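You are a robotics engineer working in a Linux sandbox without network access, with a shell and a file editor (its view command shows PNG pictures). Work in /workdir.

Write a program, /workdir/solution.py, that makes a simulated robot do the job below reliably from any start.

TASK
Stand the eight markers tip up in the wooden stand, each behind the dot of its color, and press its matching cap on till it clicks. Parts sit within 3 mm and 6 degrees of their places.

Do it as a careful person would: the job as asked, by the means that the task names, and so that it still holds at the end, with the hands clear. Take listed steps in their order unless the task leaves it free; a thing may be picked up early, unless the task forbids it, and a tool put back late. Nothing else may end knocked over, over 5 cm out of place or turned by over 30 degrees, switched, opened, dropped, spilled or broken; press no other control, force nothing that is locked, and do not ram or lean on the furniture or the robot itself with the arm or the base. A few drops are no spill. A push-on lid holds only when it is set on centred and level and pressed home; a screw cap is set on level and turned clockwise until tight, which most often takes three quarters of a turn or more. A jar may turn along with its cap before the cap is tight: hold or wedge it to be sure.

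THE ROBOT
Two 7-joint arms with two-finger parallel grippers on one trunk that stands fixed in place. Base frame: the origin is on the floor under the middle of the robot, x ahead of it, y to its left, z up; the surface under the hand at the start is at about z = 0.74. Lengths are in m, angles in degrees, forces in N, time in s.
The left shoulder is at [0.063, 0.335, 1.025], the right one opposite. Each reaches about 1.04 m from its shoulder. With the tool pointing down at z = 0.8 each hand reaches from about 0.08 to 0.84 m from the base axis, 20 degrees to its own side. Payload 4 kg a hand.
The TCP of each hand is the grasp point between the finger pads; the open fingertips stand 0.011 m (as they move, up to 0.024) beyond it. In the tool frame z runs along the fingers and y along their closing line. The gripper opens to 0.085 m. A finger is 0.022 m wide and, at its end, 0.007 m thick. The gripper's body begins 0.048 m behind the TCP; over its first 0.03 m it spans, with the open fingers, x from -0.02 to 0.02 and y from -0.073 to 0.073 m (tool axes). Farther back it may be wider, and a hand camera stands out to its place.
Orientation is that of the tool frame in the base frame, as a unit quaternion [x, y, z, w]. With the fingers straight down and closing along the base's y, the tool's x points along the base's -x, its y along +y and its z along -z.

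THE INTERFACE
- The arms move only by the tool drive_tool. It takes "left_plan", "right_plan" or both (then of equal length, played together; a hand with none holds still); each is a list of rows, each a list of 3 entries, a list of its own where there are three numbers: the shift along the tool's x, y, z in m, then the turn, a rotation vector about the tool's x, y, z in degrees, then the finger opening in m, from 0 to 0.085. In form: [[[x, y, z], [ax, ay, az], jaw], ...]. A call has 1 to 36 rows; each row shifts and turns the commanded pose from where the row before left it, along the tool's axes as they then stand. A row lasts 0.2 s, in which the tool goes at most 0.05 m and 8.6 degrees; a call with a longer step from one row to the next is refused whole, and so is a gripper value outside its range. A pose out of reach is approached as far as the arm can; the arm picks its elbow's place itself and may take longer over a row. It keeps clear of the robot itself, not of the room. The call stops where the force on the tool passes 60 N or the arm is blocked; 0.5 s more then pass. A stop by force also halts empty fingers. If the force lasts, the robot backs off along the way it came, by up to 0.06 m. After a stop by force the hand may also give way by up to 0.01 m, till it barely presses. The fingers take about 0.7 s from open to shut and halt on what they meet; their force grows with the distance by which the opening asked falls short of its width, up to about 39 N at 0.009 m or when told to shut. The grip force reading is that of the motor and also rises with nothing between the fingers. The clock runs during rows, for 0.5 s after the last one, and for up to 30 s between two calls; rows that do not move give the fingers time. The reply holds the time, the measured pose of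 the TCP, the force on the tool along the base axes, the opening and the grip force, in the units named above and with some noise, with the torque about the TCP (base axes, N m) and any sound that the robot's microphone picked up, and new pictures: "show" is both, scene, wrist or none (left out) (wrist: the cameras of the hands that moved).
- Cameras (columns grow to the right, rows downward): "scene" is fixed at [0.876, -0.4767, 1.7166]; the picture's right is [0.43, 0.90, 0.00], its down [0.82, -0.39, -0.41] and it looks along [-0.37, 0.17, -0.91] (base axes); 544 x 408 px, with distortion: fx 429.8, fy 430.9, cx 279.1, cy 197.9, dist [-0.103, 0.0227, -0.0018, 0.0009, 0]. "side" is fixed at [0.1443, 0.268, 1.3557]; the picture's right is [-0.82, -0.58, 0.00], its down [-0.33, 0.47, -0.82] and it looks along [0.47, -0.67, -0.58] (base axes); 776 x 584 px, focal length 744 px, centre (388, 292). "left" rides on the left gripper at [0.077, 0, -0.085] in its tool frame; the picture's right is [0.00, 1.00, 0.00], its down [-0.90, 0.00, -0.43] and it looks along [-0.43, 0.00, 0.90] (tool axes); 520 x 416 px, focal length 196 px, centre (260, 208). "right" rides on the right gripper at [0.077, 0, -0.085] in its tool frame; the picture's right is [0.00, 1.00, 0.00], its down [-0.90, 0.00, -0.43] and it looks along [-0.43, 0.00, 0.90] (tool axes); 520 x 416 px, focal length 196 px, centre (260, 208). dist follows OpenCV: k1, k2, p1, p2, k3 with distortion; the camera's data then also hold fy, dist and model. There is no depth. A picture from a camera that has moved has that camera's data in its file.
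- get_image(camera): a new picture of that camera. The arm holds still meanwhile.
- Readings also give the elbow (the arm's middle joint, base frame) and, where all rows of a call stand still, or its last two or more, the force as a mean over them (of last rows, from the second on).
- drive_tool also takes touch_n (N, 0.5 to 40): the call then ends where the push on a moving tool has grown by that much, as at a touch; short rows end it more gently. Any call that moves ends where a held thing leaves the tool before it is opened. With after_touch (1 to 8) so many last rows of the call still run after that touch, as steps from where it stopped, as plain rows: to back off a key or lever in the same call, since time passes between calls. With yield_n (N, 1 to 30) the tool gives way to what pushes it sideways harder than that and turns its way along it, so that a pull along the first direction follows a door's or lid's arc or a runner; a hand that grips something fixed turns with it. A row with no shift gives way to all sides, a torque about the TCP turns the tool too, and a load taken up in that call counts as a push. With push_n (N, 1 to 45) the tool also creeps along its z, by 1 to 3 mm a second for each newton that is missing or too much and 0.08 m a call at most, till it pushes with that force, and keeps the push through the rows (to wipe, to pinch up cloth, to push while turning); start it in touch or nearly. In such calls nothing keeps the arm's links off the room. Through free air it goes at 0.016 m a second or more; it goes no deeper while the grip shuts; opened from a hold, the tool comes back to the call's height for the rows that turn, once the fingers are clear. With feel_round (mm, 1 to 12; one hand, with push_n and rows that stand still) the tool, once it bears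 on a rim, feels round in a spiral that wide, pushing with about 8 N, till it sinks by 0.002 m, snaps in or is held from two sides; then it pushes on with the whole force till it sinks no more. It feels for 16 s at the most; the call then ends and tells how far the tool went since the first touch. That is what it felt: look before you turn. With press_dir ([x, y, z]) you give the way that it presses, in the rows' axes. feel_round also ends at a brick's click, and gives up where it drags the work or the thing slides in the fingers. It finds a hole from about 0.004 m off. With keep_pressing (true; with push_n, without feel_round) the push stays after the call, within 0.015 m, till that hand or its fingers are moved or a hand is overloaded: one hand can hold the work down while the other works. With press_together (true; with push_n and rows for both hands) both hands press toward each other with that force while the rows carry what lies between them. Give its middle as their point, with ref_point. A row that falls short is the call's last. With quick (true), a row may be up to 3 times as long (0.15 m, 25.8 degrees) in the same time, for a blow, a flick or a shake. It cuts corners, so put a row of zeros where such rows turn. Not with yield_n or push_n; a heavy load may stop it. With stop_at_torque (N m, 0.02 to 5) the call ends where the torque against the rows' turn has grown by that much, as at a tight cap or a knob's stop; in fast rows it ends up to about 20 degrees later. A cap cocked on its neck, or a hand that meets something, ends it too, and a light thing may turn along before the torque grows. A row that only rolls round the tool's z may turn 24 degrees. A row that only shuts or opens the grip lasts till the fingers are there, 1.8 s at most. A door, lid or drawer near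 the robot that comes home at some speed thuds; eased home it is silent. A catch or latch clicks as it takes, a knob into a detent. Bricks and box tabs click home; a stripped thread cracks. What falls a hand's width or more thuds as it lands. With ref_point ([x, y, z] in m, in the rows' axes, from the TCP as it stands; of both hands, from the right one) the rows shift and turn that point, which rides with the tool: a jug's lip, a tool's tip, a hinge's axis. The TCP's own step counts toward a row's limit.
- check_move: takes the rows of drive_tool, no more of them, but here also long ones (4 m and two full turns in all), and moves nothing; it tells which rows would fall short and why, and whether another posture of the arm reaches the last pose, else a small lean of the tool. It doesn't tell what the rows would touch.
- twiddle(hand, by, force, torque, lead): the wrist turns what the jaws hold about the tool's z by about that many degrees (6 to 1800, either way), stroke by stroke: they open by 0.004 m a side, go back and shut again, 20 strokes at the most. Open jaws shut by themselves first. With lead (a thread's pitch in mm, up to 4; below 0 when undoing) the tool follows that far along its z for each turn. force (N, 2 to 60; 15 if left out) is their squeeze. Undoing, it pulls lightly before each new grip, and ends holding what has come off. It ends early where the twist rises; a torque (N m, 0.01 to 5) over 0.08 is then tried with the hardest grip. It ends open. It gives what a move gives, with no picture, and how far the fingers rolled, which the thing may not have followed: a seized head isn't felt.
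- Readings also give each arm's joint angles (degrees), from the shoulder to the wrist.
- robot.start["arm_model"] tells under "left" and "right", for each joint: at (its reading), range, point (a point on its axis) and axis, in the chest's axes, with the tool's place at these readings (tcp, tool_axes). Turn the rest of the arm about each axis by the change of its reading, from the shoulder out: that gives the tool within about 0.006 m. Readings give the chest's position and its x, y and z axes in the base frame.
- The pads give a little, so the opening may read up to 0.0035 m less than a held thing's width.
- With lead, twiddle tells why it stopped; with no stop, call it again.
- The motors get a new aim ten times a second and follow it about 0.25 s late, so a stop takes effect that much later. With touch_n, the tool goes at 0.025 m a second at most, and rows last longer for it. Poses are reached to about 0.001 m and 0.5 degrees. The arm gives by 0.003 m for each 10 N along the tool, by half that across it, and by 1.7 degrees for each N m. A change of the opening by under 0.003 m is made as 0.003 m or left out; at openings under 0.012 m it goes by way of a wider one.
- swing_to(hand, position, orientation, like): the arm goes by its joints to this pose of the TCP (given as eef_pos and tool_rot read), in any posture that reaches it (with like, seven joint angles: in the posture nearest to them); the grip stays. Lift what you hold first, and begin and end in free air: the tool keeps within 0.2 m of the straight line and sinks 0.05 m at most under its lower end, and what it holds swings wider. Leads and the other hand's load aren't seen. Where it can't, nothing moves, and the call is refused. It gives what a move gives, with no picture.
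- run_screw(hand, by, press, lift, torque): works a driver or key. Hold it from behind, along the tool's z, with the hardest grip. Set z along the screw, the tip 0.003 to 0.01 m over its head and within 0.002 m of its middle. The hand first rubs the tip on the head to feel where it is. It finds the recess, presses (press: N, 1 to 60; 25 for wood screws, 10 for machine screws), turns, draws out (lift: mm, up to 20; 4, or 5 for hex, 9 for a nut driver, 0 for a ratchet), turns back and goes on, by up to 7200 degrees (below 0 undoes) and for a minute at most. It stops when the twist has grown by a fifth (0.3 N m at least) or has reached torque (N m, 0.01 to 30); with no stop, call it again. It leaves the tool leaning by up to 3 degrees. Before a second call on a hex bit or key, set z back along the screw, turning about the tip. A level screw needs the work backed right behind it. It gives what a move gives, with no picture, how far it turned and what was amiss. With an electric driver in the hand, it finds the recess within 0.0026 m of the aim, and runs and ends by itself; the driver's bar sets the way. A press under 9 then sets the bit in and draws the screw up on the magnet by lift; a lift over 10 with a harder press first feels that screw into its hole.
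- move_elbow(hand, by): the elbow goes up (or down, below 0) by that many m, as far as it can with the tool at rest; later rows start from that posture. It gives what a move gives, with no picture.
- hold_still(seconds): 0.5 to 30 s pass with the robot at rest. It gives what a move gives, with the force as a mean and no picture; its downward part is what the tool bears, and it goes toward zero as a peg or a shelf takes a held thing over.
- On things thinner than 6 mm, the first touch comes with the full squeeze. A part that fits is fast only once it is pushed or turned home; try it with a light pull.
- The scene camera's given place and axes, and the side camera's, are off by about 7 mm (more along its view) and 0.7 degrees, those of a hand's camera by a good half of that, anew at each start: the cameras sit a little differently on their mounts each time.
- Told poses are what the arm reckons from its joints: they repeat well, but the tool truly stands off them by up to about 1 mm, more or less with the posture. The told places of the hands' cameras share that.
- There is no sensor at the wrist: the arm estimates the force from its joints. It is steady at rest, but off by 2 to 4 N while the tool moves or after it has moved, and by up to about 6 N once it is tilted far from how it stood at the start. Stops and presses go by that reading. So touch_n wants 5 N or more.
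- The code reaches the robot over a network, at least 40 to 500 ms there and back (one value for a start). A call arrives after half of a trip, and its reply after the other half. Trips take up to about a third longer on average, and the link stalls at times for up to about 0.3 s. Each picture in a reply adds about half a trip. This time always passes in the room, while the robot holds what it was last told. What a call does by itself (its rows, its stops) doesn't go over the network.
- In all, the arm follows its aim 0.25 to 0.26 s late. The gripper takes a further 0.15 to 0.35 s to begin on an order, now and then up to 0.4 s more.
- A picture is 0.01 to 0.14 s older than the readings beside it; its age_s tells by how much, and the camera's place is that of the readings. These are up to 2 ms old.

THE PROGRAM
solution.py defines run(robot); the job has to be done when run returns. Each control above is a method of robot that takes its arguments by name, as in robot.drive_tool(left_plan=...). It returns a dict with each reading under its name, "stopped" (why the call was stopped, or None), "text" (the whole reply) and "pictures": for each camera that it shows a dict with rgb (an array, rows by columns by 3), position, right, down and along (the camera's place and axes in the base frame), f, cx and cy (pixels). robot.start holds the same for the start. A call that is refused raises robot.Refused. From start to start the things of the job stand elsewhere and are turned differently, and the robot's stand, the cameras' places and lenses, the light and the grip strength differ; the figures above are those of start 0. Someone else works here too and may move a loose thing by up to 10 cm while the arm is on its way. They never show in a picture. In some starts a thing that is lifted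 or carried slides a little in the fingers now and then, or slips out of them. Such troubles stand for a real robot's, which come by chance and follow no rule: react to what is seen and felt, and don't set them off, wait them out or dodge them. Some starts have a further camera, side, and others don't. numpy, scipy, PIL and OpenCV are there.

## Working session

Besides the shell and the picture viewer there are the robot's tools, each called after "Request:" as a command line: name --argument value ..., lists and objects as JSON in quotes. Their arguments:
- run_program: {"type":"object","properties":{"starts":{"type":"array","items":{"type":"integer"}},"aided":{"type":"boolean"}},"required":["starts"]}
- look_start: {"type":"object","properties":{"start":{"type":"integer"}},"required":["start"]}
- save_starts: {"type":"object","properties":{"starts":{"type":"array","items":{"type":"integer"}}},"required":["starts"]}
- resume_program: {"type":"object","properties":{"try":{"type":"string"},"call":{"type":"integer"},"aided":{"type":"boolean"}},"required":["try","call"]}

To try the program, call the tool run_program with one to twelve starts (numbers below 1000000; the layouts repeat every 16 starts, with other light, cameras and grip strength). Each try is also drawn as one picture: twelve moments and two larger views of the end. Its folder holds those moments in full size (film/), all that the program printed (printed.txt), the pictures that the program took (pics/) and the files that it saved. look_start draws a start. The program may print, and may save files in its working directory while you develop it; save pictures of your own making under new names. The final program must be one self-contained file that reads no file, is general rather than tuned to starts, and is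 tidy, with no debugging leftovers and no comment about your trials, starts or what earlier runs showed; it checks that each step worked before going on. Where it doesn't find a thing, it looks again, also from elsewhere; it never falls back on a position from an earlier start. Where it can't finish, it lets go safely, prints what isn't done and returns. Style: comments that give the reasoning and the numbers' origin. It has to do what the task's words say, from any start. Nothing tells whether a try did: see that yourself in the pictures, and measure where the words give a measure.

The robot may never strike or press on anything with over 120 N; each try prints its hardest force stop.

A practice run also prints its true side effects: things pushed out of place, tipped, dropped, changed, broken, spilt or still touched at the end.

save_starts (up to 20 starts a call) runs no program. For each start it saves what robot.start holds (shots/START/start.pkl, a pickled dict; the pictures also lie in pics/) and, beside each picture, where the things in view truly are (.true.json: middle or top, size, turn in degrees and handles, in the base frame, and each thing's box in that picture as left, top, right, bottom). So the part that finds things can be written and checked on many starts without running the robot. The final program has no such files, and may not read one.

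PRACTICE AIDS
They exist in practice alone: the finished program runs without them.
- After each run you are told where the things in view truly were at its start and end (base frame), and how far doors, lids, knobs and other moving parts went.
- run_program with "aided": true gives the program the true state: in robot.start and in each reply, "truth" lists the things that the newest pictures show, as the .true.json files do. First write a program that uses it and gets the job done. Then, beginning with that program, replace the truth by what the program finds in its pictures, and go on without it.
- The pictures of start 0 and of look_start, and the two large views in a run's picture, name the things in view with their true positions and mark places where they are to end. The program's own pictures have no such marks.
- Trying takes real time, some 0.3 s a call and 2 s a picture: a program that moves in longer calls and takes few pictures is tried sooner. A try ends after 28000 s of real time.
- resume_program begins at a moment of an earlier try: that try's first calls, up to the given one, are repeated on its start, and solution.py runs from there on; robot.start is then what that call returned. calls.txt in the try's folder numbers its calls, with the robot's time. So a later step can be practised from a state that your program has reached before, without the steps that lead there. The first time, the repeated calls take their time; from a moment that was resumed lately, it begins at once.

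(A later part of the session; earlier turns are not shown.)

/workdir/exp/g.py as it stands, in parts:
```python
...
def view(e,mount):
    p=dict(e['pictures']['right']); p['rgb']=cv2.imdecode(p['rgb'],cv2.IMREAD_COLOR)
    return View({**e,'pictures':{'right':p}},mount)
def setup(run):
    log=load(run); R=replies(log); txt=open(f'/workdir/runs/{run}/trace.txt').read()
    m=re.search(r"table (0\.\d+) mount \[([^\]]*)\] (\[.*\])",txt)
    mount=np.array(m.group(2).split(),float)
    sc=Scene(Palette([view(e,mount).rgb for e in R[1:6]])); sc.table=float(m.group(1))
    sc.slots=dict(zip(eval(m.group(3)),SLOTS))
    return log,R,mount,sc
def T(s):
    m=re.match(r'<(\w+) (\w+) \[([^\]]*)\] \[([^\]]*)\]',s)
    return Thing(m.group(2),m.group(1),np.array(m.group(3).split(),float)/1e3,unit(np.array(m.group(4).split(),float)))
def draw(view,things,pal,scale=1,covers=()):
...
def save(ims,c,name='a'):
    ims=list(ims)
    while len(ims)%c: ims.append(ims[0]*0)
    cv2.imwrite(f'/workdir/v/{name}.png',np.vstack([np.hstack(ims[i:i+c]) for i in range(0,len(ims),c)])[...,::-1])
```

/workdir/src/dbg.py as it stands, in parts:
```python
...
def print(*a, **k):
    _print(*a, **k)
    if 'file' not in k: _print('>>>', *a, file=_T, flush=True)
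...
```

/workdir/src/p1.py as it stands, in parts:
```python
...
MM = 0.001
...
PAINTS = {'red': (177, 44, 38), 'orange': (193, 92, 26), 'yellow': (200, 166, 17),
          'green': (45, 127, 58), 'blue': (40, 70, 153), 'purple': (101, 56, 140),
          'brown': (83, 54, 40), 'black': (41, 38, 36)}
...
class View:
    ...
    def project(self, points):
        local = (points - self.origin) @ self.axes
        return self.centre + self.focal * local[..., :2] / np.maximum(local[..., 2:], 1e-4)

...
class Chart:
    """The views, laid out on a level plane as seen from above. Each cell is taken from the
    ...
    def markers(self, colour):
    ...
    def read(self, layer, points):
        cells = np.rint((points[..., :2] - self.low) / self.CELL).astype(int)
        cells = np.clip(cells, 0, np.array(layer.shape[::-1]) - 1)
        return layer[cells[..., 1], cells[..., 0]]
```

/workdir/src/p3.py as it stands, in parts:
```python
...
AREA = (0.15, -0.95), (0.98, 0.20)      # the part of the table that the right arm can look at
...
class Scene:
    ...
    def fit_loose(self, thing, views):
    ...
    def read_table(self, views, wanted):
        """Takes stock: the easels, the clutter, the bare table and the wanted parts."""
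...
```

```bash
cd /workdir && cat src/p4.py
```

```text
# ---------------------------------------------------------------- the job
CAMERA = np.array([0.077, 0, -0.085])   # its place in the tool frame
SURVEYS = (0.55, 0.40, 0.66)            # the x of the lines along which the table is looked over
SURVEY_Z = 1.0                          # and their height, which no other move needs to pass
HOVER = 55 * MM                         # over a grip: the part is in full view between the fingers
ENTRY = 27 * MM                         # how far a marker goes into its hole, and a cap over the tip
MOST_LEAN = {'marker': 60, 'cap': 36}   # of the hand, when it sets a part in its place


class Missing(Exception):
    """Something wasn't found, from any of the places to look from."""


class Job:
    def __init__(self, robot):
        self.robot, self.arm = robot, Arm(robot)
        self.scene = Scene(None)
        self.mount = np.zeros(6)
        self.held = None                # the part in the fingers, in the tool frame
        self.oriented = set()           # lying caps whose mouth end is known
        self.presses = collections.defaultdict(list)    # for each cap: did this press make it click?
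        self.setbacks = 0               # in the present step
        self.dice = np.random.default_rng(0)

    # -- getting about
    def overhead(self, pose):
        """The pose, raised so that hand and load pass over all that may stand on the table:
        caps (38 mm) or, later, capped markers (139 mm)."""
        floor = self.scene.table + (152 if self.scene.placed else 55) * MM
        return pose.moved(max(0, floor - lowest(pose, OPEN, self.held)) * UP)

    def route(self, goal):
        """Up, across as low as is safe, and down."""
        start, room = self.arm.pose, self.scene.room()
        stops = [start, goal]
        if abs(goal.yaw - start.yaw) > 30:      # turned while it leans, the hand would pass the flip
            stops[1:1] = [Pose(end.pos, end.yaw).at_height(SURVEY_Z).within_reach() for end in stops]
        across = [start] + through(stops, 25 * MM, 12)
        z = max(start.pos[2], goal.pos[2])
        if np.linalg.norm((goal.pos - start.pos)[:2]) > 0.08:   # things may have been moved meanwhile
            z = max(z, *(self.overhead(pose.at_height(z)).pos[2] for pose in across))
        if np.linalg.norm((goal.pos - start.pos)[:2]) > 5 * MM or abs(goal.angles - start.angles).max() > 5:
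            while z < 1.15 and any(room.clearance(p.at_height(z), OPEN, self.held) < 10 * MM for p in across):
                z += 15 * MM
        stops = [stop.at_height(z) for stop in stops]
        # A still row at each corner keeps the arm, which lags, from cutting it.
        return (start.toward(stops[0], 25 * MM) + stops[:1] + through(stops, 40 * MM)
                + stops[-1:] + stops[-1].toward(goal, 25 * MM))

    def go(self, goal):
        for _ in range(2):
            unhindered = self.arm.follow(self.route(goal))
            self.check_hold()
            if not unhindered:
                raise Setback(self.arm.reply['stopped'])
            if self.arm.is_at(goal):
                return
        raise Setback('the arm fell short')

    def unflip(self):
        """Swings a flipped wrist back. With the hand nearly in line with the forearm, this moves
        the empty fingers by no more than 0.12 m."""
        straight = Pose(np.array([0.5, SHOULDER[1], 0.98]), 90, 0, -30)
        self.go(straight)
        self.arm.swing(straight, [0, 10, 0, 120, 0, 20, -87])

    def check_hold(self):
        if self.held and not self.arm.holding:
            lost, self.held = self.held, None
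            self.arm.jaw = OPEN
            raise Setback(f'the {lost.colour} {lost.kind} slipped out')

    def rank(self, options, room, opening):
        """options: (cost, poses, choice). Returns the best few that are within reach and clear, with
        a charge for each millimetre of clearance they lack and for the risk of a flip.
        Setbacks shuffle the costs a bit."""
        options = [(cost + self.dice.random() * max(0, self.setbacks - 1), *rest) for cost, *rest in options]
        ranked = []
        for cost, poses, choice in sorted(options, key=lambda option: option[0]):
            if len(ranked) >= 4 and cost >= ranked[3][0]:
                break
            if all(pose.reachable() and self.overhead(pose).reachable() for pose in poses):
                gap = min(room.clearance(pose, opening) for pose in poses)
                if gap >= TIGHT:
                    cost += max(0, ROOMY - gap) / MM + np.interp(min(p.bend() for p in poses), [10, 25], [5, 0])
                    ranked.append((cost, poses, choice))
                    ranked.sort(key=lambda option: option[0])
        return ranked

    def choose(self, options, room, opening=OPEN):
        """The best choice whose first pose the arm says it can go to."""
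        for _, poses, choice in self.rank(options, room, opening):
            if self.arm.can_follow(self.route(poses[0])):
                return choice
        raise Setback('no room for the hand')

    def hovers(self, goal, low):
        """The heights over the goal to look from: from afar, first from above everything."""
        high = self.overhead(goal).pos[2] - goal.pos[2]
        far = np.linalg.norm((goal.pos - self.arm.pose.pos)[:2]) > 0.08
        return [high, low] if far and high > low + 20 * MM else [low]

    # -- looking
    def load(self):
        pose = self.arm.pose
        return [self.held.carried(pose.pos, pose.axes)] if self.held else []

    def picture(self):
        view = View(self.arm.snapshot(), self.mount)
        self.check_hold()
        if self.held:
            self.check_grip(view)
            view.load = self.load()
        return view

    def viewpoint(self, target, yaw, lean, off, distance):
        """A safe pose that has the target in view, so many degrees off the fingers' direction."""
        room = self.scene.room()
        ray = np.array([-np.sin(np.radians(off)), 0, np.cos(np.radians(off))])
        for extra in np.arange(0, 0.2, 0.01):
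            pose = Pose(target, yaw, lean).placing(CAMERA + (distance + extra) * ray, target)
            if room.clearance(pose, OPEN) > 15 * MM and lowest(pose, OPEN) > self.scene.table + 45 * MM:
                break
        return pose

    def picture_from(self, pose):
        self.go(pose)
        return self.picture()

    def look(self):
        """Takes a picture and, if it shows the stand well, makes sure that this is still there."""
        view, scene = self.picture(), self.scene
        points = outline(scene.stand, view.origin)[0]
        rays = view.origin - points
        well_seen = (unit(rays)[:, 2] > 0.35) & (np.linalg.norm(rays, axis=1) < 0.33)
        if np.mean(well_seen & view.shows(points, view.clear(scene.standing()))) > GLIMPSE:
            last, found, pose = scene.stand, scene.find_stand([view]), self.arm.pose
            if found:
                scene.stand = found
            else:
                self.survey_until(lambda: True)
            if np.linalg.norm(scene.stand.at(0, SLOTS) - last.at(0, SLOTS), axis=1).max() > 6 * MM:
                raise Setback('the stand has moved')
            if not found:
                self.go(pose)
        return view

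    def check_grip(self, view):
        """Measures how the part sits in the fingers. It can only slide and turn between the pads."""
        x, y, z = view.tool[1].T
        freedoms = shifts(3 * MM * x, 0.7 * MM * y, 3 * MM * z) + turns(4 * y)
        for reach, enough in (2, 0.45), (16, 0.3):      # mostly it is where it was
            seen = fit(self.held.carried(*view.tool), [view], self.scene.palette, freedoms, reach=reach)
            if seen.quality > enough:
                self.held = seen.seen_from(*view.tool)
                return

    def sweep(self, x):
        """Pictures of the table with the camera's wide side along x; they overlap by a marker's length."""
        ys = sorted(np.linspace(-0.70, 0.04, 5), reverse=self.arm.pose.pos[1] > SHOULDER[1])
        return [self.picture_from(Pose(np.array([x, y, SURVEY_Z]), 90).within_reach()) for y in ys]

    def wanted(self):
        keys = [(kind, colour) for kind in ('marker', 'cap') for colour in PAINTS]
        return [key for key in keys if key not in self.scene.placed
                and not (self.held and key == (self.held.kind, self.held.colour))]

    def survey_until(self, satisfied):
        """Looks the table over, if need be from several lines; after more setbacks, from another first."""
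        scene = self.scene
        for x in np.roll(SURVEYS, self.setbacks // 2):
            views = self.sweep(x)
            stand = scene.find_stand(views)
            if stand:
                scene.stand = stand
                scene.read_table(views, self.wanted())
                self.oriented.clear()
                if satisfied():
                    return
        raise Missing('it is nowhere to be seen' if stand else 'the stand is nowhere to be seen')

    def search(self, key):
        """A part that was lost may have fallen into its place, or anywhere on the table."""
        scene = self.scene
        self.inspect()
        if key not in scene.placed:
            self.survey_until(lambda: key in scene.loose)

    def confirm(self, key):
        """Sights a loose part afresh. If it isn't as it was, the plan has to be made anew."""
        scene = self.scene
        last, view = scene.loose[key], self.look()
        seen = scene.find(key, [view])
        if not seen or np.linalg.norm(seen.pos - last.pos) > 0.15:      # afar, one picture deceives
            del scene.loose[key]
            raise Setback('it is gone')
        if seen.kind == 'cap' and seen.lying:
            seen.axis = seen.axis * (1 if seen.axis @ last.axis >= 0 else -1)
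        elif seen.kind == 'cap':
            seen.axis = UP * (1 if scene.end_brightness(seen, view) > 0.7 else -1)
        scene.loose[key] = seen
        if np.linalg.norm(seen.pos - last.pos) > 8 * MM or angle_between(seen.axis, last.axis) > 12:
            if np.linalg.norm(seen.pos - last.pos) > 30 * MM or angle_between(seen.axis, last.axis) > 40:
                self.oriented.discard(key)
            raise Setback('it is not as it was')
        return seen

    def prepare(self):
        """Finds the stand, learns from it how the camera sits on the hand, and takes stock."""
        scene = self.scene
        self.arm.park_left()
        self.arm.jaw = OPEN
        for x in SURVEYS * 2:
            views = self.sweep(x)
            scene.palette = scene.palette or Palette([view.rgb for view in views])
            scene.stand = scene.find_stand(views)
            if not scene.stand:
                continue
            scene.find_sheets(views, margin=14)
            # The camera's error turns with the hand and the stand doesn't, which tells them apart.
            bearings = (180, -10, 0), (90, -25, 0), (90, 0, 0), (70, 35, 0), (0, 0, -0.06), (0, 0, 0.05)
            close = [self.picture_from(self.viewpoint(scene.stand.pos + dy * Y, yaw, lean, 15, 0.16))
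                     for yaw, lean, dy in bearings]
            mount, stand = np.zeros(6), scene.stand
            for reach in (16, 4):
                stand = scene.fit_stand(stand, close, reach=reach, mount=mount)
            if all(scene.fit_stand(stand, [view], reach=2).quality > 0.7 for view in close):
                self.mount, scene.stand, scene.table = mount, stand, stand.pos[2] - STAND_HEIGHT
                scene.read_dots(close)
                for view in views:
                    view.remount(mount)
                scene.read_table(views, self.wanted())
                return
        raise Missing('the stand is nowhere to be seen')

    # -- taking and putting down
    def grip_options(self, thing):
        may_turn = thing.kind == 'marker' or ('cap', thing.colour) in self.oriented
        options = []
        for grip in grips_for(thing, may_turn):
            pose = grip.pose(thing)
            poses = [pose, replace(pose.moved(0.08 * UP), lean=45)] if grip.lean == -45 else [pose]
            options.append((grip.cost + (abs(pose.yaw - self.arm.yaw) + abs(pose.yaw - 90)) / 200, poses, grip))
        return options

    def find_mouth(self, key):
        """Looks at both ends of a lying cap from 40 degrees; the darker one is the mouth."""
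        scene, ends = self.scene, []
        cap = scene.loose[key]
        yaw = heading_of(cap.axis) % 180
        for lean, off in ((20, 20), (-35, -5)):
            view = self.picture_from(self.viewpoint(cap.pos, yaw, lean, off, 0.2))
            seen = scene.find(key, [view])
            if not seen or np.linalg.norm(seen.pos - cap.pos) > 15 * MM or not seen.lying:
                del scene.loose[key]
                raise Setback('it is not as it was')
            ends.append(scene.end_brightness(seen, view))
        closed_end = level(yaw) * (1 if ends[1] > ends[0] else -1)
        scene.loose[key] = replace(seen, axis=seen.axis * np.sign(seen.axis @ closed_end))
        self.oriented.add(key)

    def take(self, key):
        scene, arm = self.scene, self.arm
        thing, room = scene.loose[key], scene.room(but=key)
        in_the_open = abs(thing.axis[1]) > 0.85 and room.distance(thing.pos[None]) > 0.06
        if thing.kind == 'cap' and in_the_open and key not in self.oriented:
            self.find_mouth(key)
            thing = scene.loose[key]
        grip = self.choose(self.grip_options(thing), room)
        for height in self.hovers(grip.pose(thing), HOVER):
            self.go(grip.pose(thing).moved(height * UP))
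            thing = self.confirm(key)
        goal = grip.pose(thing)
        for opening in OPEN, AJAR:      # narrower, the fingers may get past what they touched
            arm.jaw = opening
            arm.settle_at(goal.moved(30 * MM * UP))
            if arm.lower_to(goal) < 3 * MM:
                break
        else:
            arm.jaw = OPEN
            raise Setback('the hand touched something')
        arm.set_jaw(0)
        del scene.loose[key]
        self.presses.pop(key, None)
        if not arm.holding:
            arm.set_jaw(OPEN)
            raise Setback('the fingers shut on nothing')
        held = thing.seen_from(arm.pose.pos, arm.pose.axes)
        self.held = replace(held, pos=held.pos * [1, 0, 1], axis=unit(held.axis * [1, 0, 1]))   # the pads centre it
        arm.shift(30 * MM * UP)
        self.check_hold()

    def resting(self, spot, yaw, elevation):
        """The pose that sets the held part on the table, pointing this way."""
        held = self.held
        height = RADIUS[held.kind] if elevation % 180 == 0 else HALF_LENGTH[held.kind]
        pose = Pose(spot, yaw, lean_for(held, elevation)).placing(held.pos, np.r_[spot[:2], self.scene.table + height])
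        return pose.moved(max(0, self.scene.table + 1 * MM - lowest(pose, OPEN)) * UP)

    def put_down(self):
        """Sets the held part on bare table between the robot and the stand: a cap on its mouth if
        the hand can lean that far, anything else lying along y, where the hand has room to turn it."""
        scene, arm, held = self.scene, self.arm, self.held
        elevations = ([90] if held.kind == 'cap' else []) + [0, 180, -90, 90]
        elevation = next(e for e in elevations if abs(lean_for(held, e)) <= 55)
        parking = elevation == 90
        home = np.array([scene.stand.pos[0] - 0.17, -0.62 if parking else -0.40, scene.table])
        room, options = scene.room(), []
        for x, y in itertools.product(np.arange(0.30, 0.53, 0.02), np.arange(-0.74, -0.09, 0.02)):
            spot = np.array([x, y, scene.table])
            spine = spot + np.outer([-1, 0, 1], Y) * (0 if parking else 50 * MM)
            bare = min(scene.chart.read(scene.to_anything, spine).min(), room.distance(spine))
            if bare < 40 * MM:
                continue
            # A lying thing may roll a little, so it is given more room.
            cost = 20 * np.linalg.norm(spot - home) + 50 * max(0, (0.07 if parking else 0.11) - bare)
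            for yaw in (0, 45, 90, 135) if parking else (90 + elevation % 360 // 180 * 180,):
                poses = [self.resting(spot, yaw, elevation)]
                if not parking:         # and the poses that will turn it
                    poses += [Pose(spot, 90, lean).placing(corner_point(-45, 0), spot + 25 * MM * UP) for lean in (-45, 45)]
                options.append((cost + abs(yaw - arm.yaw) / 200, poses, (spot, yaw, elevation)))
        plan = self.choose(options, room)
        self.go(self.resting(*plan).moved(HOVER * UP))
        self.look()
        goal = self.resting(*plan)
        arm.settle_at(goal.moved(15 * MM * UP))
        gap = arm.lower_to(goal.moved(-1 * MM * UP))
        self.check_hold()
        if gap > 7 * MM:
            raise Setback('something is in the way')
        scene.loose[held.kind, held.colour], = self.load()
        self.release(OPEN)

    def release(self, opening):
        self.arm.set_jaw(opening)
        self.held = None
        self.arm.shift(HOVER * UP)
        self.arm.jaw = OPEN

    # -- setting parts in their places
    def seating(self, yaw):
        """The pose that has the held part upright in its place."""
        held = self.held
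        return Pose(held.pos, yaw, lean_for(held, 90)).placing(held.pos, self.scene.seat(held.kind, held.colour).pos)

    def lower_into_seat(self):
        scene, arm, held = self.scene, self.arm, self.held
        # At 60 degrees a leaning hand is over the holes that are still empty, and sees them well.
        options = [(abs(yaw - 60) / 60, [self.seating(yaw)], yaw) for yaw in range(-30, 346, 15)]
        yaw = self.choose(options, scene.room(but=('marker', held.colour)), AJAR)
        for height in self.hovers(self.seating(yaw), ENTRY + 10 * MM):
            self.go(self.seating(yaw).moved(height * UP))
            self.look()
        # The camera is least sure of distances, so a part that doesn't enter is tried nearer and farther.
        for forward, left in (0, 0), (1.5, 0), (-1.5, 0), (0, 1.5), (0, -1.5):
            goal = self.seating(yaw).moved((forward * level(yaw) + left * level(yaw + 90)) * MM)
            arm.settle_at(goal.moved((ENTRY + 5 * MM) * UP))
            gap = arm.lower_to(goal.moved(-1.5 * MM * UP), gently=8 * MM)
            self.check_hold()
            if gap < 7 * MM:
                return
            arm.shift((ENTRY + 8 * MM - gap) * UP)
            self.look()
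        self.put_down()                 # it may sit otherwise in the fingers than it seems to
        raise Setback('it does not go in')

    def press_with_fingertips(self, key):
        """For a cap that takes more force than the grip passes on: a push fit takes up to 45 N."""
        scene, arm = self.scene, self.arm

        def on_top():
            return Pose(UP, 90).placing(finger_length(0) * UP, scene.seat(*key).at(HALF_LENGTH['cap']))

        self.go(on_top().moved(HOVER * UP))
        self.look()
        arm.set_jaw(0)
        arm.settle_at(on_top().moved(15 * MM * UP))
        arm.clicked = False
        if arm.lower_to(on_top().moved(-2 * MM * UP)) < 10 * MM:
            arm.press(48)
        arm.shift(HOVER * UP)
        arm.jaw = OPEN
        self.presses[key].append(arm.clicked)
        if not arm.clicked:
            self.inspect()

    def set_in_place(self, key):
        scene, arm = self.scene, self.arm
        arm.clicked = False
        self.lower_into_seat()
        if key[0] == 'cap':
            arm.press(28)               # from about 30 N on, a cap slides between the pads
            self.presses[key].append(arm.clicked)
        self.release(AJAR)
        scene.placed.add(key)
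        if not scene.is_seated(key, [self.look()]):
            self.inspect()

    def inspect(self):
        """Looks at the stand from the front and believes only what it sees there."""
        scene = self.scene
        views = []
        for dy in (-0.07, 0.07):
            self.go(self.viewpoint(scene.stand.pos + dy * Y + 0.06 * UP, 0, 10, 22, 0.22))
            views.append(self.look())
        placed = set()
        for colour in PAINTS:
            capped = scene.is_seated(('cap', colour), views)
            if capped:
                placed.add(('cap', colour))
            if capped or scene.is_seated(('marker', colour), views):
                placed.add(('marker', colour))
        scene.placed = placed
        scene.loose = {key: thing for key, thing in scene.loose.items() if key not in placed}

    # -- the steps
    def boxed_in(self, cap):
        """Whether the markers, once they stand, will leave the hand too little room at this cap."""
        scene = self.scene
        room = scene.room(but=('cap', cap.colour), more=[scene.seat('marker', colour) for colour in PAINTS])
        ranked = self.rank([(grip.cost, [grip.pose(cap)], grip) for grip in grips_for(cap, False)], room, OPEN)
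        return not ranked or ranked[0][0] > 2.1

    def ready_cap(self, key):
        """One move toward having the cap on its mouth, where it can be taken later. True when so."""
        cap = self.scene.loose.get(key)
        if self.held:
            self.put_down()
        elif not cap:
            self.search(key)
        elif cap.axis[2] < 0.9 or self.boxed_in(cap):
            self.take(key)
        else:
            return True
        return False

    def place(self, key):
        """One move toward having the part in its place. True when no more is to be done."""
        if key in self.scene.placed:
            if key[0] == 'marker' or any(self.presses[key]) or len(self.presses[key]) >= 3:
                return True
            self.press_with_fingertips(key)
        elif self.held and abs(lean_for(self.held, 90)) <= MOST_LEAN[key[0]]:
            self.set_in_place(key)
        elif self.held:
            self.put_down()
        elif key in self.scene.loose:
            self.take(key)
        else:
            self.search(key)
        return False

    def recover(self):
        """Gets the hand out of whatever it met. If trouble repeats, the table is looked over."""
        arm = self.arm
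        arm.follow(arm.pose.toward(arm.pose.moved(max(0, self.scene.table + 0.06 - lowest(arm.pose, OPEN, self.held)) * UP), 10 * MM))
        if self.setbacks % 3 == 0:
            self.survey_until(lambda: True)

    def see_through(self, step, key):
        self.setbacks, troubled = 0, False
        for _ in range(24):
            try:
                if troubled:
                    troubled = False
                    self.recover()
                if self.arm.flipped and not self.held:
                    self.unflip()
                if step(key):
                    return
            except (Setback, self.robot.Refused) as setback:
                print(f'{key[1]} {key[0]}: {setback}')
                self.setbacks, troubled = self.setbacks + 1, True
                if self.setbacks > 8:
                    break
            except Missing as missing:
                print(f'{key[1]} {key[0]}: {missing}')
                break
        self.let_go()

    def let_go(self):
        """Frees the hand: properly if it can be, else by setting the part down on what is below."""
        for _ in range(3):
            try:
                if self.held:
                    self.put_down()
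                return
            except (Setback, Missing, self.robot.Refused):
                self.setbacks += 1
        if self.held:
            pose = self.arm.pose
            self.arm.lower_to(pose.moved((self.scene.table + 1 * MM - lowest(pose, OPEN, self.held)) * UP))
            self.release(OPEN)

    def undone(self):
        left = [f'the {colour} {kind} is not in its place' for kind, colour in self.wanted()]
        return left + [f'the {colour} cap was not heard to click' for kind, colour in self.scene.placed
                       if kind == 'cap' and not any(self.presses[kind, colour])]

    def work(self):
        scene = self.scene
        self.prepare()
        # Caps that lie, or stand too near the holes, are best seen to while the stand is empty.
        for colour in PAINTS:
            self.see_through(self.ready_cap, ('cap', colour))
        for _ in range(3):
            # From left to right: the leaning hand needs the room over the empty holes on its right.
            colours = sorted(PAINTS, key=lambda colour: -scene.seat('marker', colour).pos[1])
            for colour in colours:
                self.see_through(self.place, ('marker', colour))
            for colour in colours:
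                if ('marker', colour) in scene.placed:
                    self.see_through(self.place, ('cap', colour))
            self.see_through(lambda _: self.inspect() or True, ('stand', 'wooden'))
            if not self.undone():
                break


def run(robot):
    job = Job(robot)
    try:
        job.work()
    except (Setback, Missing, robot.Refused) as trouble:
        print(f'Giving up: {trouble}')
    job.let_go()
    job.arm.shift(max(0, 1.05 - job.arm.pose.pos[2]) * UP, 25 * MM)
    print('Not done: ' + '; '.join(job.undone()) if job.undone() else 'All eight markers stand, with their caps on.')
```

```bash
cd /workdir && cat src/dbg.py && ls runs | tail -30 && cat > exp/s13.py <<'E'
exec(open('/workdir/exp/g.py').read())
ims=[]
for run in sys.argv[1:]:
    log,R,mount,sc=setup(run); txt=open(f'/workdir/runs/{run}/trace.txt').read()
    sc.stand=T(re.findall(r'find_stand -> (<.*?>)',txt)[1]) if len(re.findall(r'find_stand -> (<.*?>)',txt))>1 else None
    vs=[view(R[n],mount) for n in range(1,6)]
    keys=[(k,c) for k in ('marker','cap') for c in PAINTS]
    sc.read_table(vs,keys)
    print(run,[k for k in keys if k not in sc.loose], 'minq', sorted((round(t.quality,2),k) for k,t in sc.loose.items())[:2])
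    im=np.clip(sc.chart.rgb*sc.palette.gain,0,255).astype(np.uint8)
    for layers,col in ((sc.racks,(255,0,255)),(sc.strangers,(255,0,0))):
        for _,layer,_ in layers:
            m=np.uint8(layer==0); im[cv2.morphologyEx(m,cv2.MORPH_GRADIENT,np.ones((3,3),np.uint8))>0]=col
    ims.append(np.ascontiguousarray(im.transpose(1,0,2)[::-1,::-1]))
save([cv2.resize(i,None,fx=.7,fy=.7,interpolation=cv2.INTER_AREA) for i in ims],4)
E
time python3 exp/s13.py 012_start{16,20,21,25,26,27,28,29,30,31} 011_start{1,2,3,6,7,8}
```

```text
# ======================= development tail (never in the final file)
import pickle, time, traceback
np.set_printoptions(precision=4, suppress=True, linewidth=220)
_T = open('trace.txt', 'w'); _LOG = []; _J = [None]; _N = [0, 0]
_MAX = 1100
class _Stop(Exception): pass
def _t(*a): print(*a, file=_T, flush=True)
def _f(x):
    if isinstance(x, Thing): return f'<{x.colour} {x.kind} {np.round(x.pos*1e3,1)} {np.round(x.axis,3)} q{x.quality:.2f}>'
    if isinstance(x, Pose): return f'P({np.round(x.pos*1e3,1)} {np.round(x.angles,1)})'
    if isinstance(x, Grip): return f'G({x.yaw:.0f},{x.lean},{x.along*1e3:.0f})'
    if isinstance(x, (list, tuple)): return '[' + ','.join(_f(y) for y in x[:4]) + ']'
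    if isinstance(x, (View, Room, Chart)): return type(x).__name__ + str(getattr(x, 'n', ''))
    if isinstance(x, float): return f'{x:.4f}'
    return str(x)[:70]
class _Proxy:
    def __init__(s, r): s.r = r; s.start = r.start; s.Refused = r.Refused; s.truth = {t['name']: t for t in r.start.get('truth', [])}
    def __getattr__(s, name):
        def call(**kw):
            if _N[0] > _MAX: raise _Stop()
            r = getattr(s.r, name)(**kw); _N[0] += 1
            for t in r.get('truth', []) or []: s.truth[t['name']] = t
            e = {k: v for k, v in r.items() if k != 'pictures'}
            e['pictures'] = {c: {**p, 'rgb': cv2.imencode('.png', p['rgb'])[1]} for c, p in (r.get('pictures') or {}).items()}
            _LOG.append((name, kw, e))
            heard = [l for l in r['text'].split('\n') if 'heard' in l]
            if name == 'check_move':
                if 'fall short' in r['text']: _t('      CHECK', r['text'][:200])
            elif r.get('stopped') or heard or kw.get('touch_n') or abs(np.array(r['right_contact_force'])).max() > 6:
                _t(f'      #{_N[0]} t{r["time_s"]}', r['right_eef_pos'], 'F', r['right_contact_force'], 'w', r['right_gripper_width'], (r.get('stopped') or '')[:90], *heard)
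            return r
        return call
def _wrap(cls, name, after=None, args=True):
    fn = getattr(cls, name)
    def w(self, *a, **k):
        if after is None: _t(f'{name} #{_N[0]}', *[_f(x) for x in a]); return fn(self, *a, **k)
        r = fn(self, *a, **k); _t(f'   {name}', *([_f(x) for x in a] if args else []), '->', _f(r), after(self, r, *a)); return r
    setattr(cls, name, w)
def _err(thing):
    if not thing: return ''
    t = _J[0].robot.truth.get({'marker': f'{thing.colour} marker', 'cap': f'{thing.colour} marker cap', 'stand': 'marker stand'}[thing.kind])
    return '' if not t else f'err {np.round((thing.pos - t["centre"] - (thing.kind == "stand") * .016 * UP) * 1e3, 1)} tilt {t["tilt"]}'
_vi = View.__init__
def _vinit(self, *a): _vi(self, *a); _N[1] += 1; self.n = _N[1]
View.__init__ = _vinit
for _n in 'take put_down set_in_place inspect press_with_fingertips find_mouth recover survey_until let_go unflip search'.split(): _wrap(Job, _n)
_wrap(Job, 'go', lambda j, r, g: f'J{np.round(j.arm.reply["right_joint angles"]).astype(int).tolist()} t{j.arm.reply["time_s"]}')
_wrap(Job, 'choose', lambda j, r, *a: '', False)
_wrap(Job, 'boxed_in', lambda *a: '')
_cg = Job.check_grip
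def _check_grip(self, view):
    b = self.held; _cg(self, view); _t('   grip', _f(view), _f(b), '->', _f(self.held) if self.held is not b else 'KEPT', _err(self.load()[0]))
Job.check_grip = _check_grip
_wrap(Scene, 'find', lambda s, r, *a: _err(r) + ' ' + _f(a[1]) + _f(a[0]), False)
_wrap(Scene, 'find_stand', lambda s, r, *a: _err(r) + ' ' + _f(a[0]), False)
_wrap(Scene, 'is_seated', lambda *a: _f(_LAST[0]))
_wrap(Scene, 'end_brightness', lambda *a: '', False)
_wrap(Scene, 'read_table', lambda s, *a: f'{s.sheets} table {s.table} mount {_J[0].mount} {list(s.slots)}', False)
_wrap(Arm, 'lower_to', lambda *a: '')
_fit = fit; _LAST = [None]
def fit(*a, **k): _LAST[0] = _fit(*a, **k); return _LAST[0]
_ji = Job.__init__
def _jinit(self, r): _ji(self, r); _J[0] = self
Job.__init__ = _jinit
_print = print
def print(*a, **k):
    _print(*a, **k)
    if 'file' not in k: _print('>>>', *a, file=_T, flush=True)
_run = run
def run(robot):
    t0 = time.time()
    try: _run(_Proxy(robot))
    except _Stop: print('CALL LIMIT')
    except Exception: print(traceback.format_exc()[-1500:])
    finally:
        pickle.dump(_LOG, open('log.pkl', 'wb')); print('calls', _N, 'real', round(time.time() - t0), 'cpu', round(time.process_time()))
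004_start4
004_start5
004_start6
004_start7
004_start8
004_start9
005_start0
006_start0
007_start0
008_start0
009_start0
010_start0
011_start1
011_start2
011_start3
011_start4
011_start5
011_start6
011_start7
011_start8
012_start16
012_start20
012_start21
012_start25
012_start26
012_start27
012_start28
012_start29
012_start30
012_start31
012_start16 [] minq [(0.72, ('marker', 'yellow')), (0.78, ('cap', 'red'))]
012_start20 [] minq [(0.79, ('marker', 'yellow')), (0.83, ('cap', 'purple'))]
012_start21 [] minq [(0.56, ('marker', 'yellow')), (0.68, ('cap', 'orange'))]
012_start25 [] minq [(0.81, ('cap', 'yellow')), (0.85, ('marker', 'brown'))]
012_start26 [('marker', 'yellow')] minq [(0.61, ('cap', 'yellow')), (0.8, ('marker', 'brown'))]
012_start27 [] minq [(0.79, ('marker', 'yellow')), (0.87, ('marker', 'purple'))]
012_start28 [] minq [(0.76, ('marker', 'yellow')), (0.83, ('marker', 'orange'))]
012_start29 [('marker', 'yellow')] minq [(0.64, ('cap', 'brown')), (0.67, ('cap', 'orange'))]
012_start30 [] minq [(0.75, ('marker', 'yellow')), (0.84, ('marker', 'red'))]
012_start31 [] minq [(0.75, ('marker', 'yellow')), (0.82, ('marker', 'purple'))]
011_start1 [] minq [(0.67, ('marker', 'yellow')), (0.79, ('marker', 'purple'))]
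011_start2 [] minq [(0.58, ('marker', 'yellow')), (0.7, ('cap', 'yellow'))]
011_start3 [] minq [(0.62, ('cap', 'orange')), (0.7, ('marker', 'yellow'))]
011_start6 [] minq [(0.68, ('cap', 'black')), (0.73, ('marker', 'yellow'))]
011_start7 [] minq [(0.67, ('marker', 'yellow')), (0.76, ('cap', 'yellow'))]
011_start8 [] minq [(0.65, ('cap', 'brown')), (0.78, ('marker', 'yellow'))]
real	1m48.627s
user	1m51.682s
sys	0m2.769s
```

View /workdir/v/a.png

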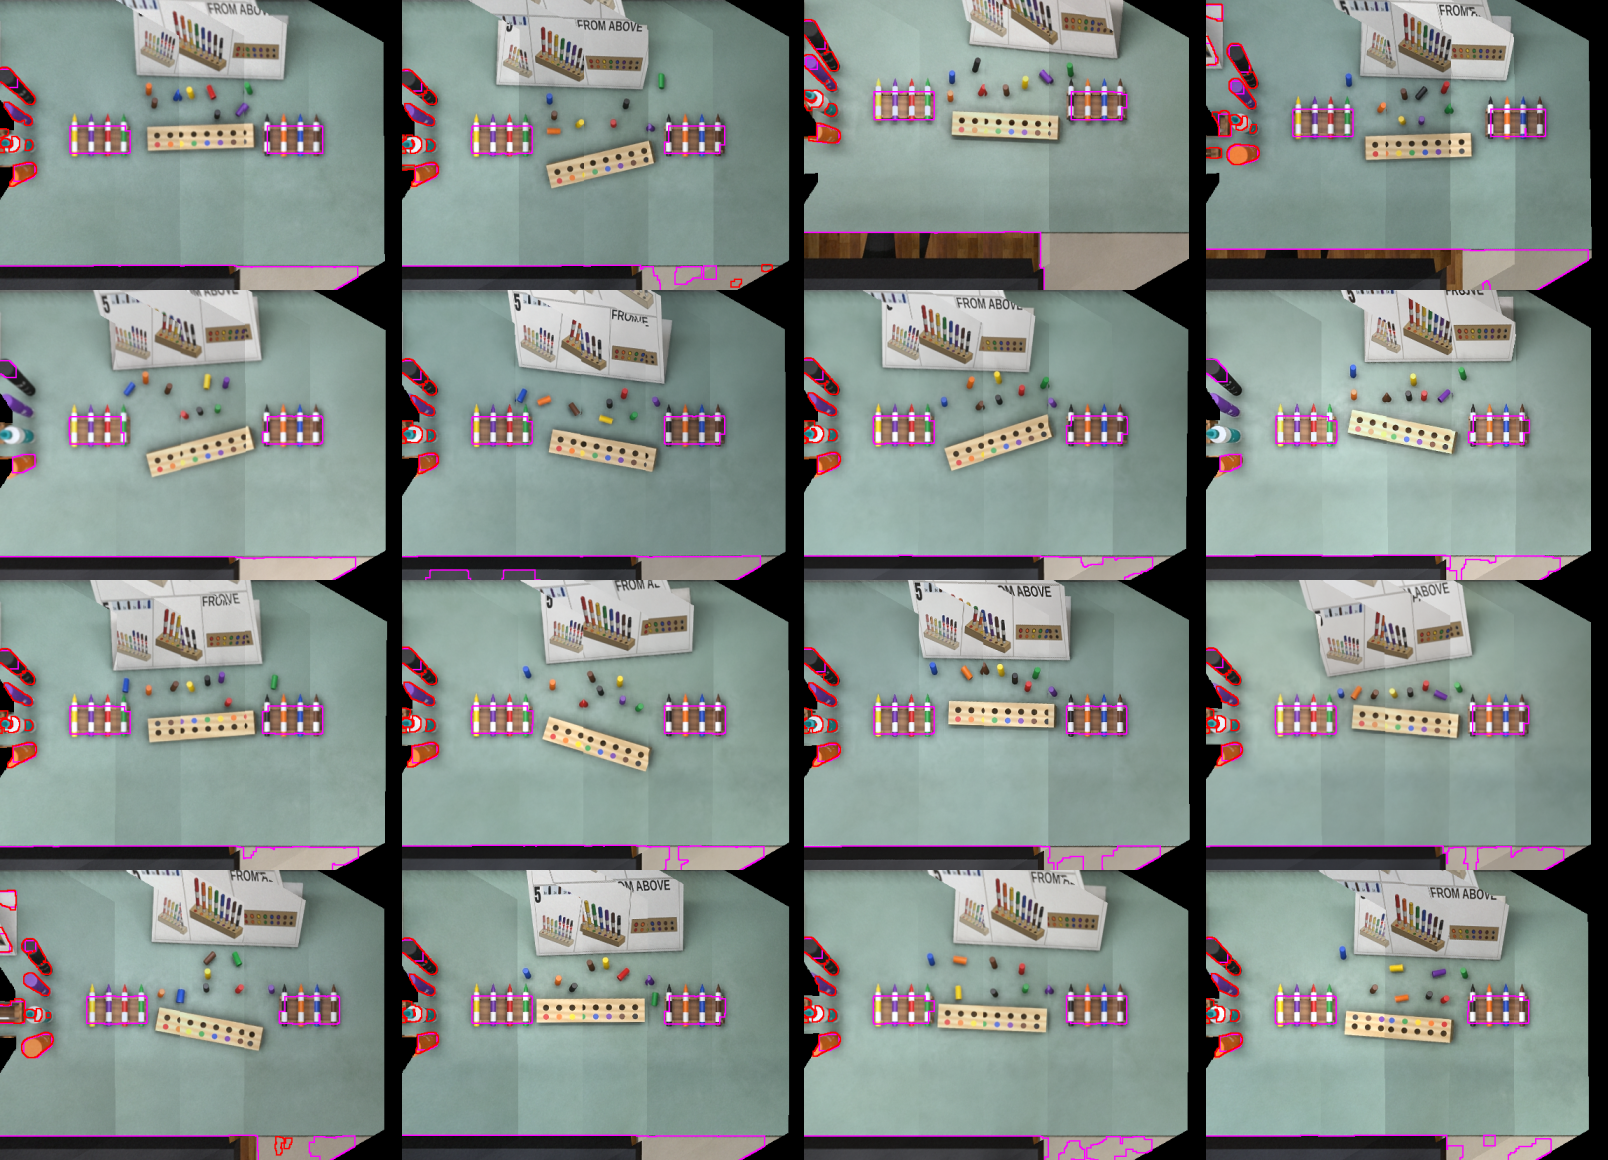

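```bash
cd /workdir && cat > exp/s14.py <<'E'
exec(open('/workdir/exp/g.py').read())
ims=[]
for run in sys.argv[1:]:
    log,R,mount,sc=setup(run); txt=open(f'/workdir/runs/{run}/trace.txt').read()
    sc.stand=T(re.findall(r'find_stand -> (<.*?>)',txt)[1])
    vs=[view(R[n],mount) for n in range(1,6)]
    chart=Chart(vs,sc.palette,sc.table+18*MM,AREA)
    gs=chart.markers('yellow')
    fits=[sc.fit_loose(g,vs) for g in gs]
    print(run,sc.palette.gain,sc.palette.table)
    for g,f in zip(gs,fits): print('  ',g.pos,g.axis,'->',f.pos,f.axis,round(f.quality,2))
    print([l[:150] for l in txt.split('\n') if 'find -> <yellow marker' in l][:3])
    f=max(fits,key=lambda t:t.quality)
    for v in vs:
        p=v.project(f.pos)
        if 40<p[0]<480 and 30<p[1]<300:
            im=draw(v,[f],sc.palette,4); x,y=(p*4).astype(int)
            im=np.pad(im,((300,300),(300,300),(0,0)))
            ims.append(im[y+300-120:y+300+120,x+300-240:x+300+240])
save(ims,3)
E
python3 exp/s14.py 012_start{26,29,21} 011_start2
```

```text
012_start26 [0.975 1.041 1.151] [151.177 170.636 163.478]
   [ 0.58  -0.016  0.758] [-1.  0.  0.] -> [ 0.58  -0.013  0.762] [-1.    -0.006  0.   ] 0.35
   [ 0.592 -0.016  0.758] [ 1. -0. -0.] -> [ 0.591 -0.013  0.761] [ 1.    -0.001 -0.   ] 0.52
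   [ 0.634 -0.014  0.758] [-0.998 -0.07   0.   ] -> [ 0.637 -0.01   0.756] [-0.993 -0.118 -0.006] 0.16
   [ 0.646 -0.013  0.758] [ 0.998  0.07  -0.   ] -> [ 0.65  -0.01   0.749] [0.999 0.05  0.004] 0.18
['   find -> <yellow marker [591.6 -13.4 761.1] [ 1.    -0.001 -0.003] q0.57>  [View39,View40,View41,View42][marker,yellow]', '   find -> <yellow marker [591.7 -13.4 760.3] [1.    0.001 0.008] q0.84>  [View44][marker,yellow]', '   find -> <yellow marker [593.  -13.4 762.8] [1.    0.    0.027] q0.88>  [View45][marker,yellow]']
012_start29 [0.931 0.979 1.114] [161.276 180.45  171.855]
   [ 0.582 -0.018  0.759] [-1.  0.  0.] -> [ 0.583 -0.014  0.762] [-1.    -0.016 -0.   ] 0.42
   [ 0.594 -0.018  0.759] [ 1. -0. -0.] -> [ 0.593 -0.014  0.762] [1.    0.002 0.006] 0.55
   [ 0.918 -0.422  0.759] [-0.998 -0.07   0.   ] -> [ 0.916 -0.426  0.762] [-0.998  0.065  0.007] 0.11
   [ 0.93  -0.421  0.759] [ 0.998  0.07  -0.   ] -> [ 0.928 -0.426  0.762] [ 1.    -0.025 -0.004] 0.11
['   find -> <yellow marker [593.1 -14.  760.7] [1.    0.006 0.002] q0.59>  [View17,View18,View19,View20][marker,yellow]', '   find -> <yellow marker [592.6 -14.4 764.1] [1.    0.004 0.001] q0.55>  [View30,View31,View32,View33][marker,yellow]', '   find -> <yellow marker [593.2 -14.2 760.6] [ 1.   -0.01  0.01] q0.57>  [View71,View72,View73,View74][marker,yellow]']
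012_start21 [0.874 0.896 1.007] [141.361 152.314 144.496]
   [ 0.684 -0.018  0.757] [-1.  0.  0.] -> [ 0.684 -0.014  0.759] [-0.999 -0.014  0.037] 0.44
   [ 0.696 -0.018  0.757] [ 1. -0. -0.] -> [ 0.693 -0.014  0.76 ] [ 1.    -0.002 -0.002] 0.56
   [ 0.644 -0.018  0.757] [1. 0. 0.] -> [ 0.639 -0.014  0.76 ] [ 1.    -0.001 -0.001] 0.21
   [ 0.632 -0.018  0.757] [-1. -0. -0.] -> [ 0.626 -0.014  0.76 ] [-1.     0.    -0.007] 0.37
['   find -> <yellow marker [693.5 -13.9 759.7] [ 1.     0.003 -0.004] q0.57>  [View37,View38,View39,View40][marker,yellow]', '   find -> <yellow marker [693.3 -13.8 758. ] [1.    0.001 0.007] q0.86>  [View42][marker,yellow]', '   find -> <yellow marker [693.3 -14.1 759.6] [1.    0.001 0.023] q0.90>  [View43][marker,yellow]']
011_start2 [0.959 1.006 1.096] [141.573 159.737 152.222]
   [ 0.582 -0.018  0.758] [-1.  0.  0.] -> [ 0.582 -0.014  0.763] [-1.    -0.004  0.01 ] 0.46
   [ 0.594 -0.018  0.758] [ 1. -0. -0.] -> [ 0.592 -0.014  0.763] [ 1.     0.004 -0.008] 0.58
   [ 0.636 -0.016  0.758] [-0.998 -0.07   0.   ] -> [ 0.637 -0.013  0.761] [-1.    -0.03   0.001] 0.17
   [ 0.648 -0.015  0.758] [ 0.998  0.07  -0.   ] -> [ 0.649 -0.013  0.761] [ 1.     0.007 -0.008] 0.22
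['   find -> <yellow marker [592.4 -13.8 762.5] [ 1.     0.002 -0.009] q0.62> err [-0.6  0.2  2.5] tilt 90 [View1,View2,View3,View4][marker,yellow]', '   find -> <yellow marker [592.  -13.8 759.2] [1.    0.001 0.003] q0.90> err [-1.   0.2 -0.8] tilt 90 [View37][marker,yellow]', '   find -> <yellow marker [592.5 -14.  760.6] [1.    0.002 0.021] q0.88> err [-0.5 -0.   0.6] tilt 90 [View38][marker,yellow]']
```

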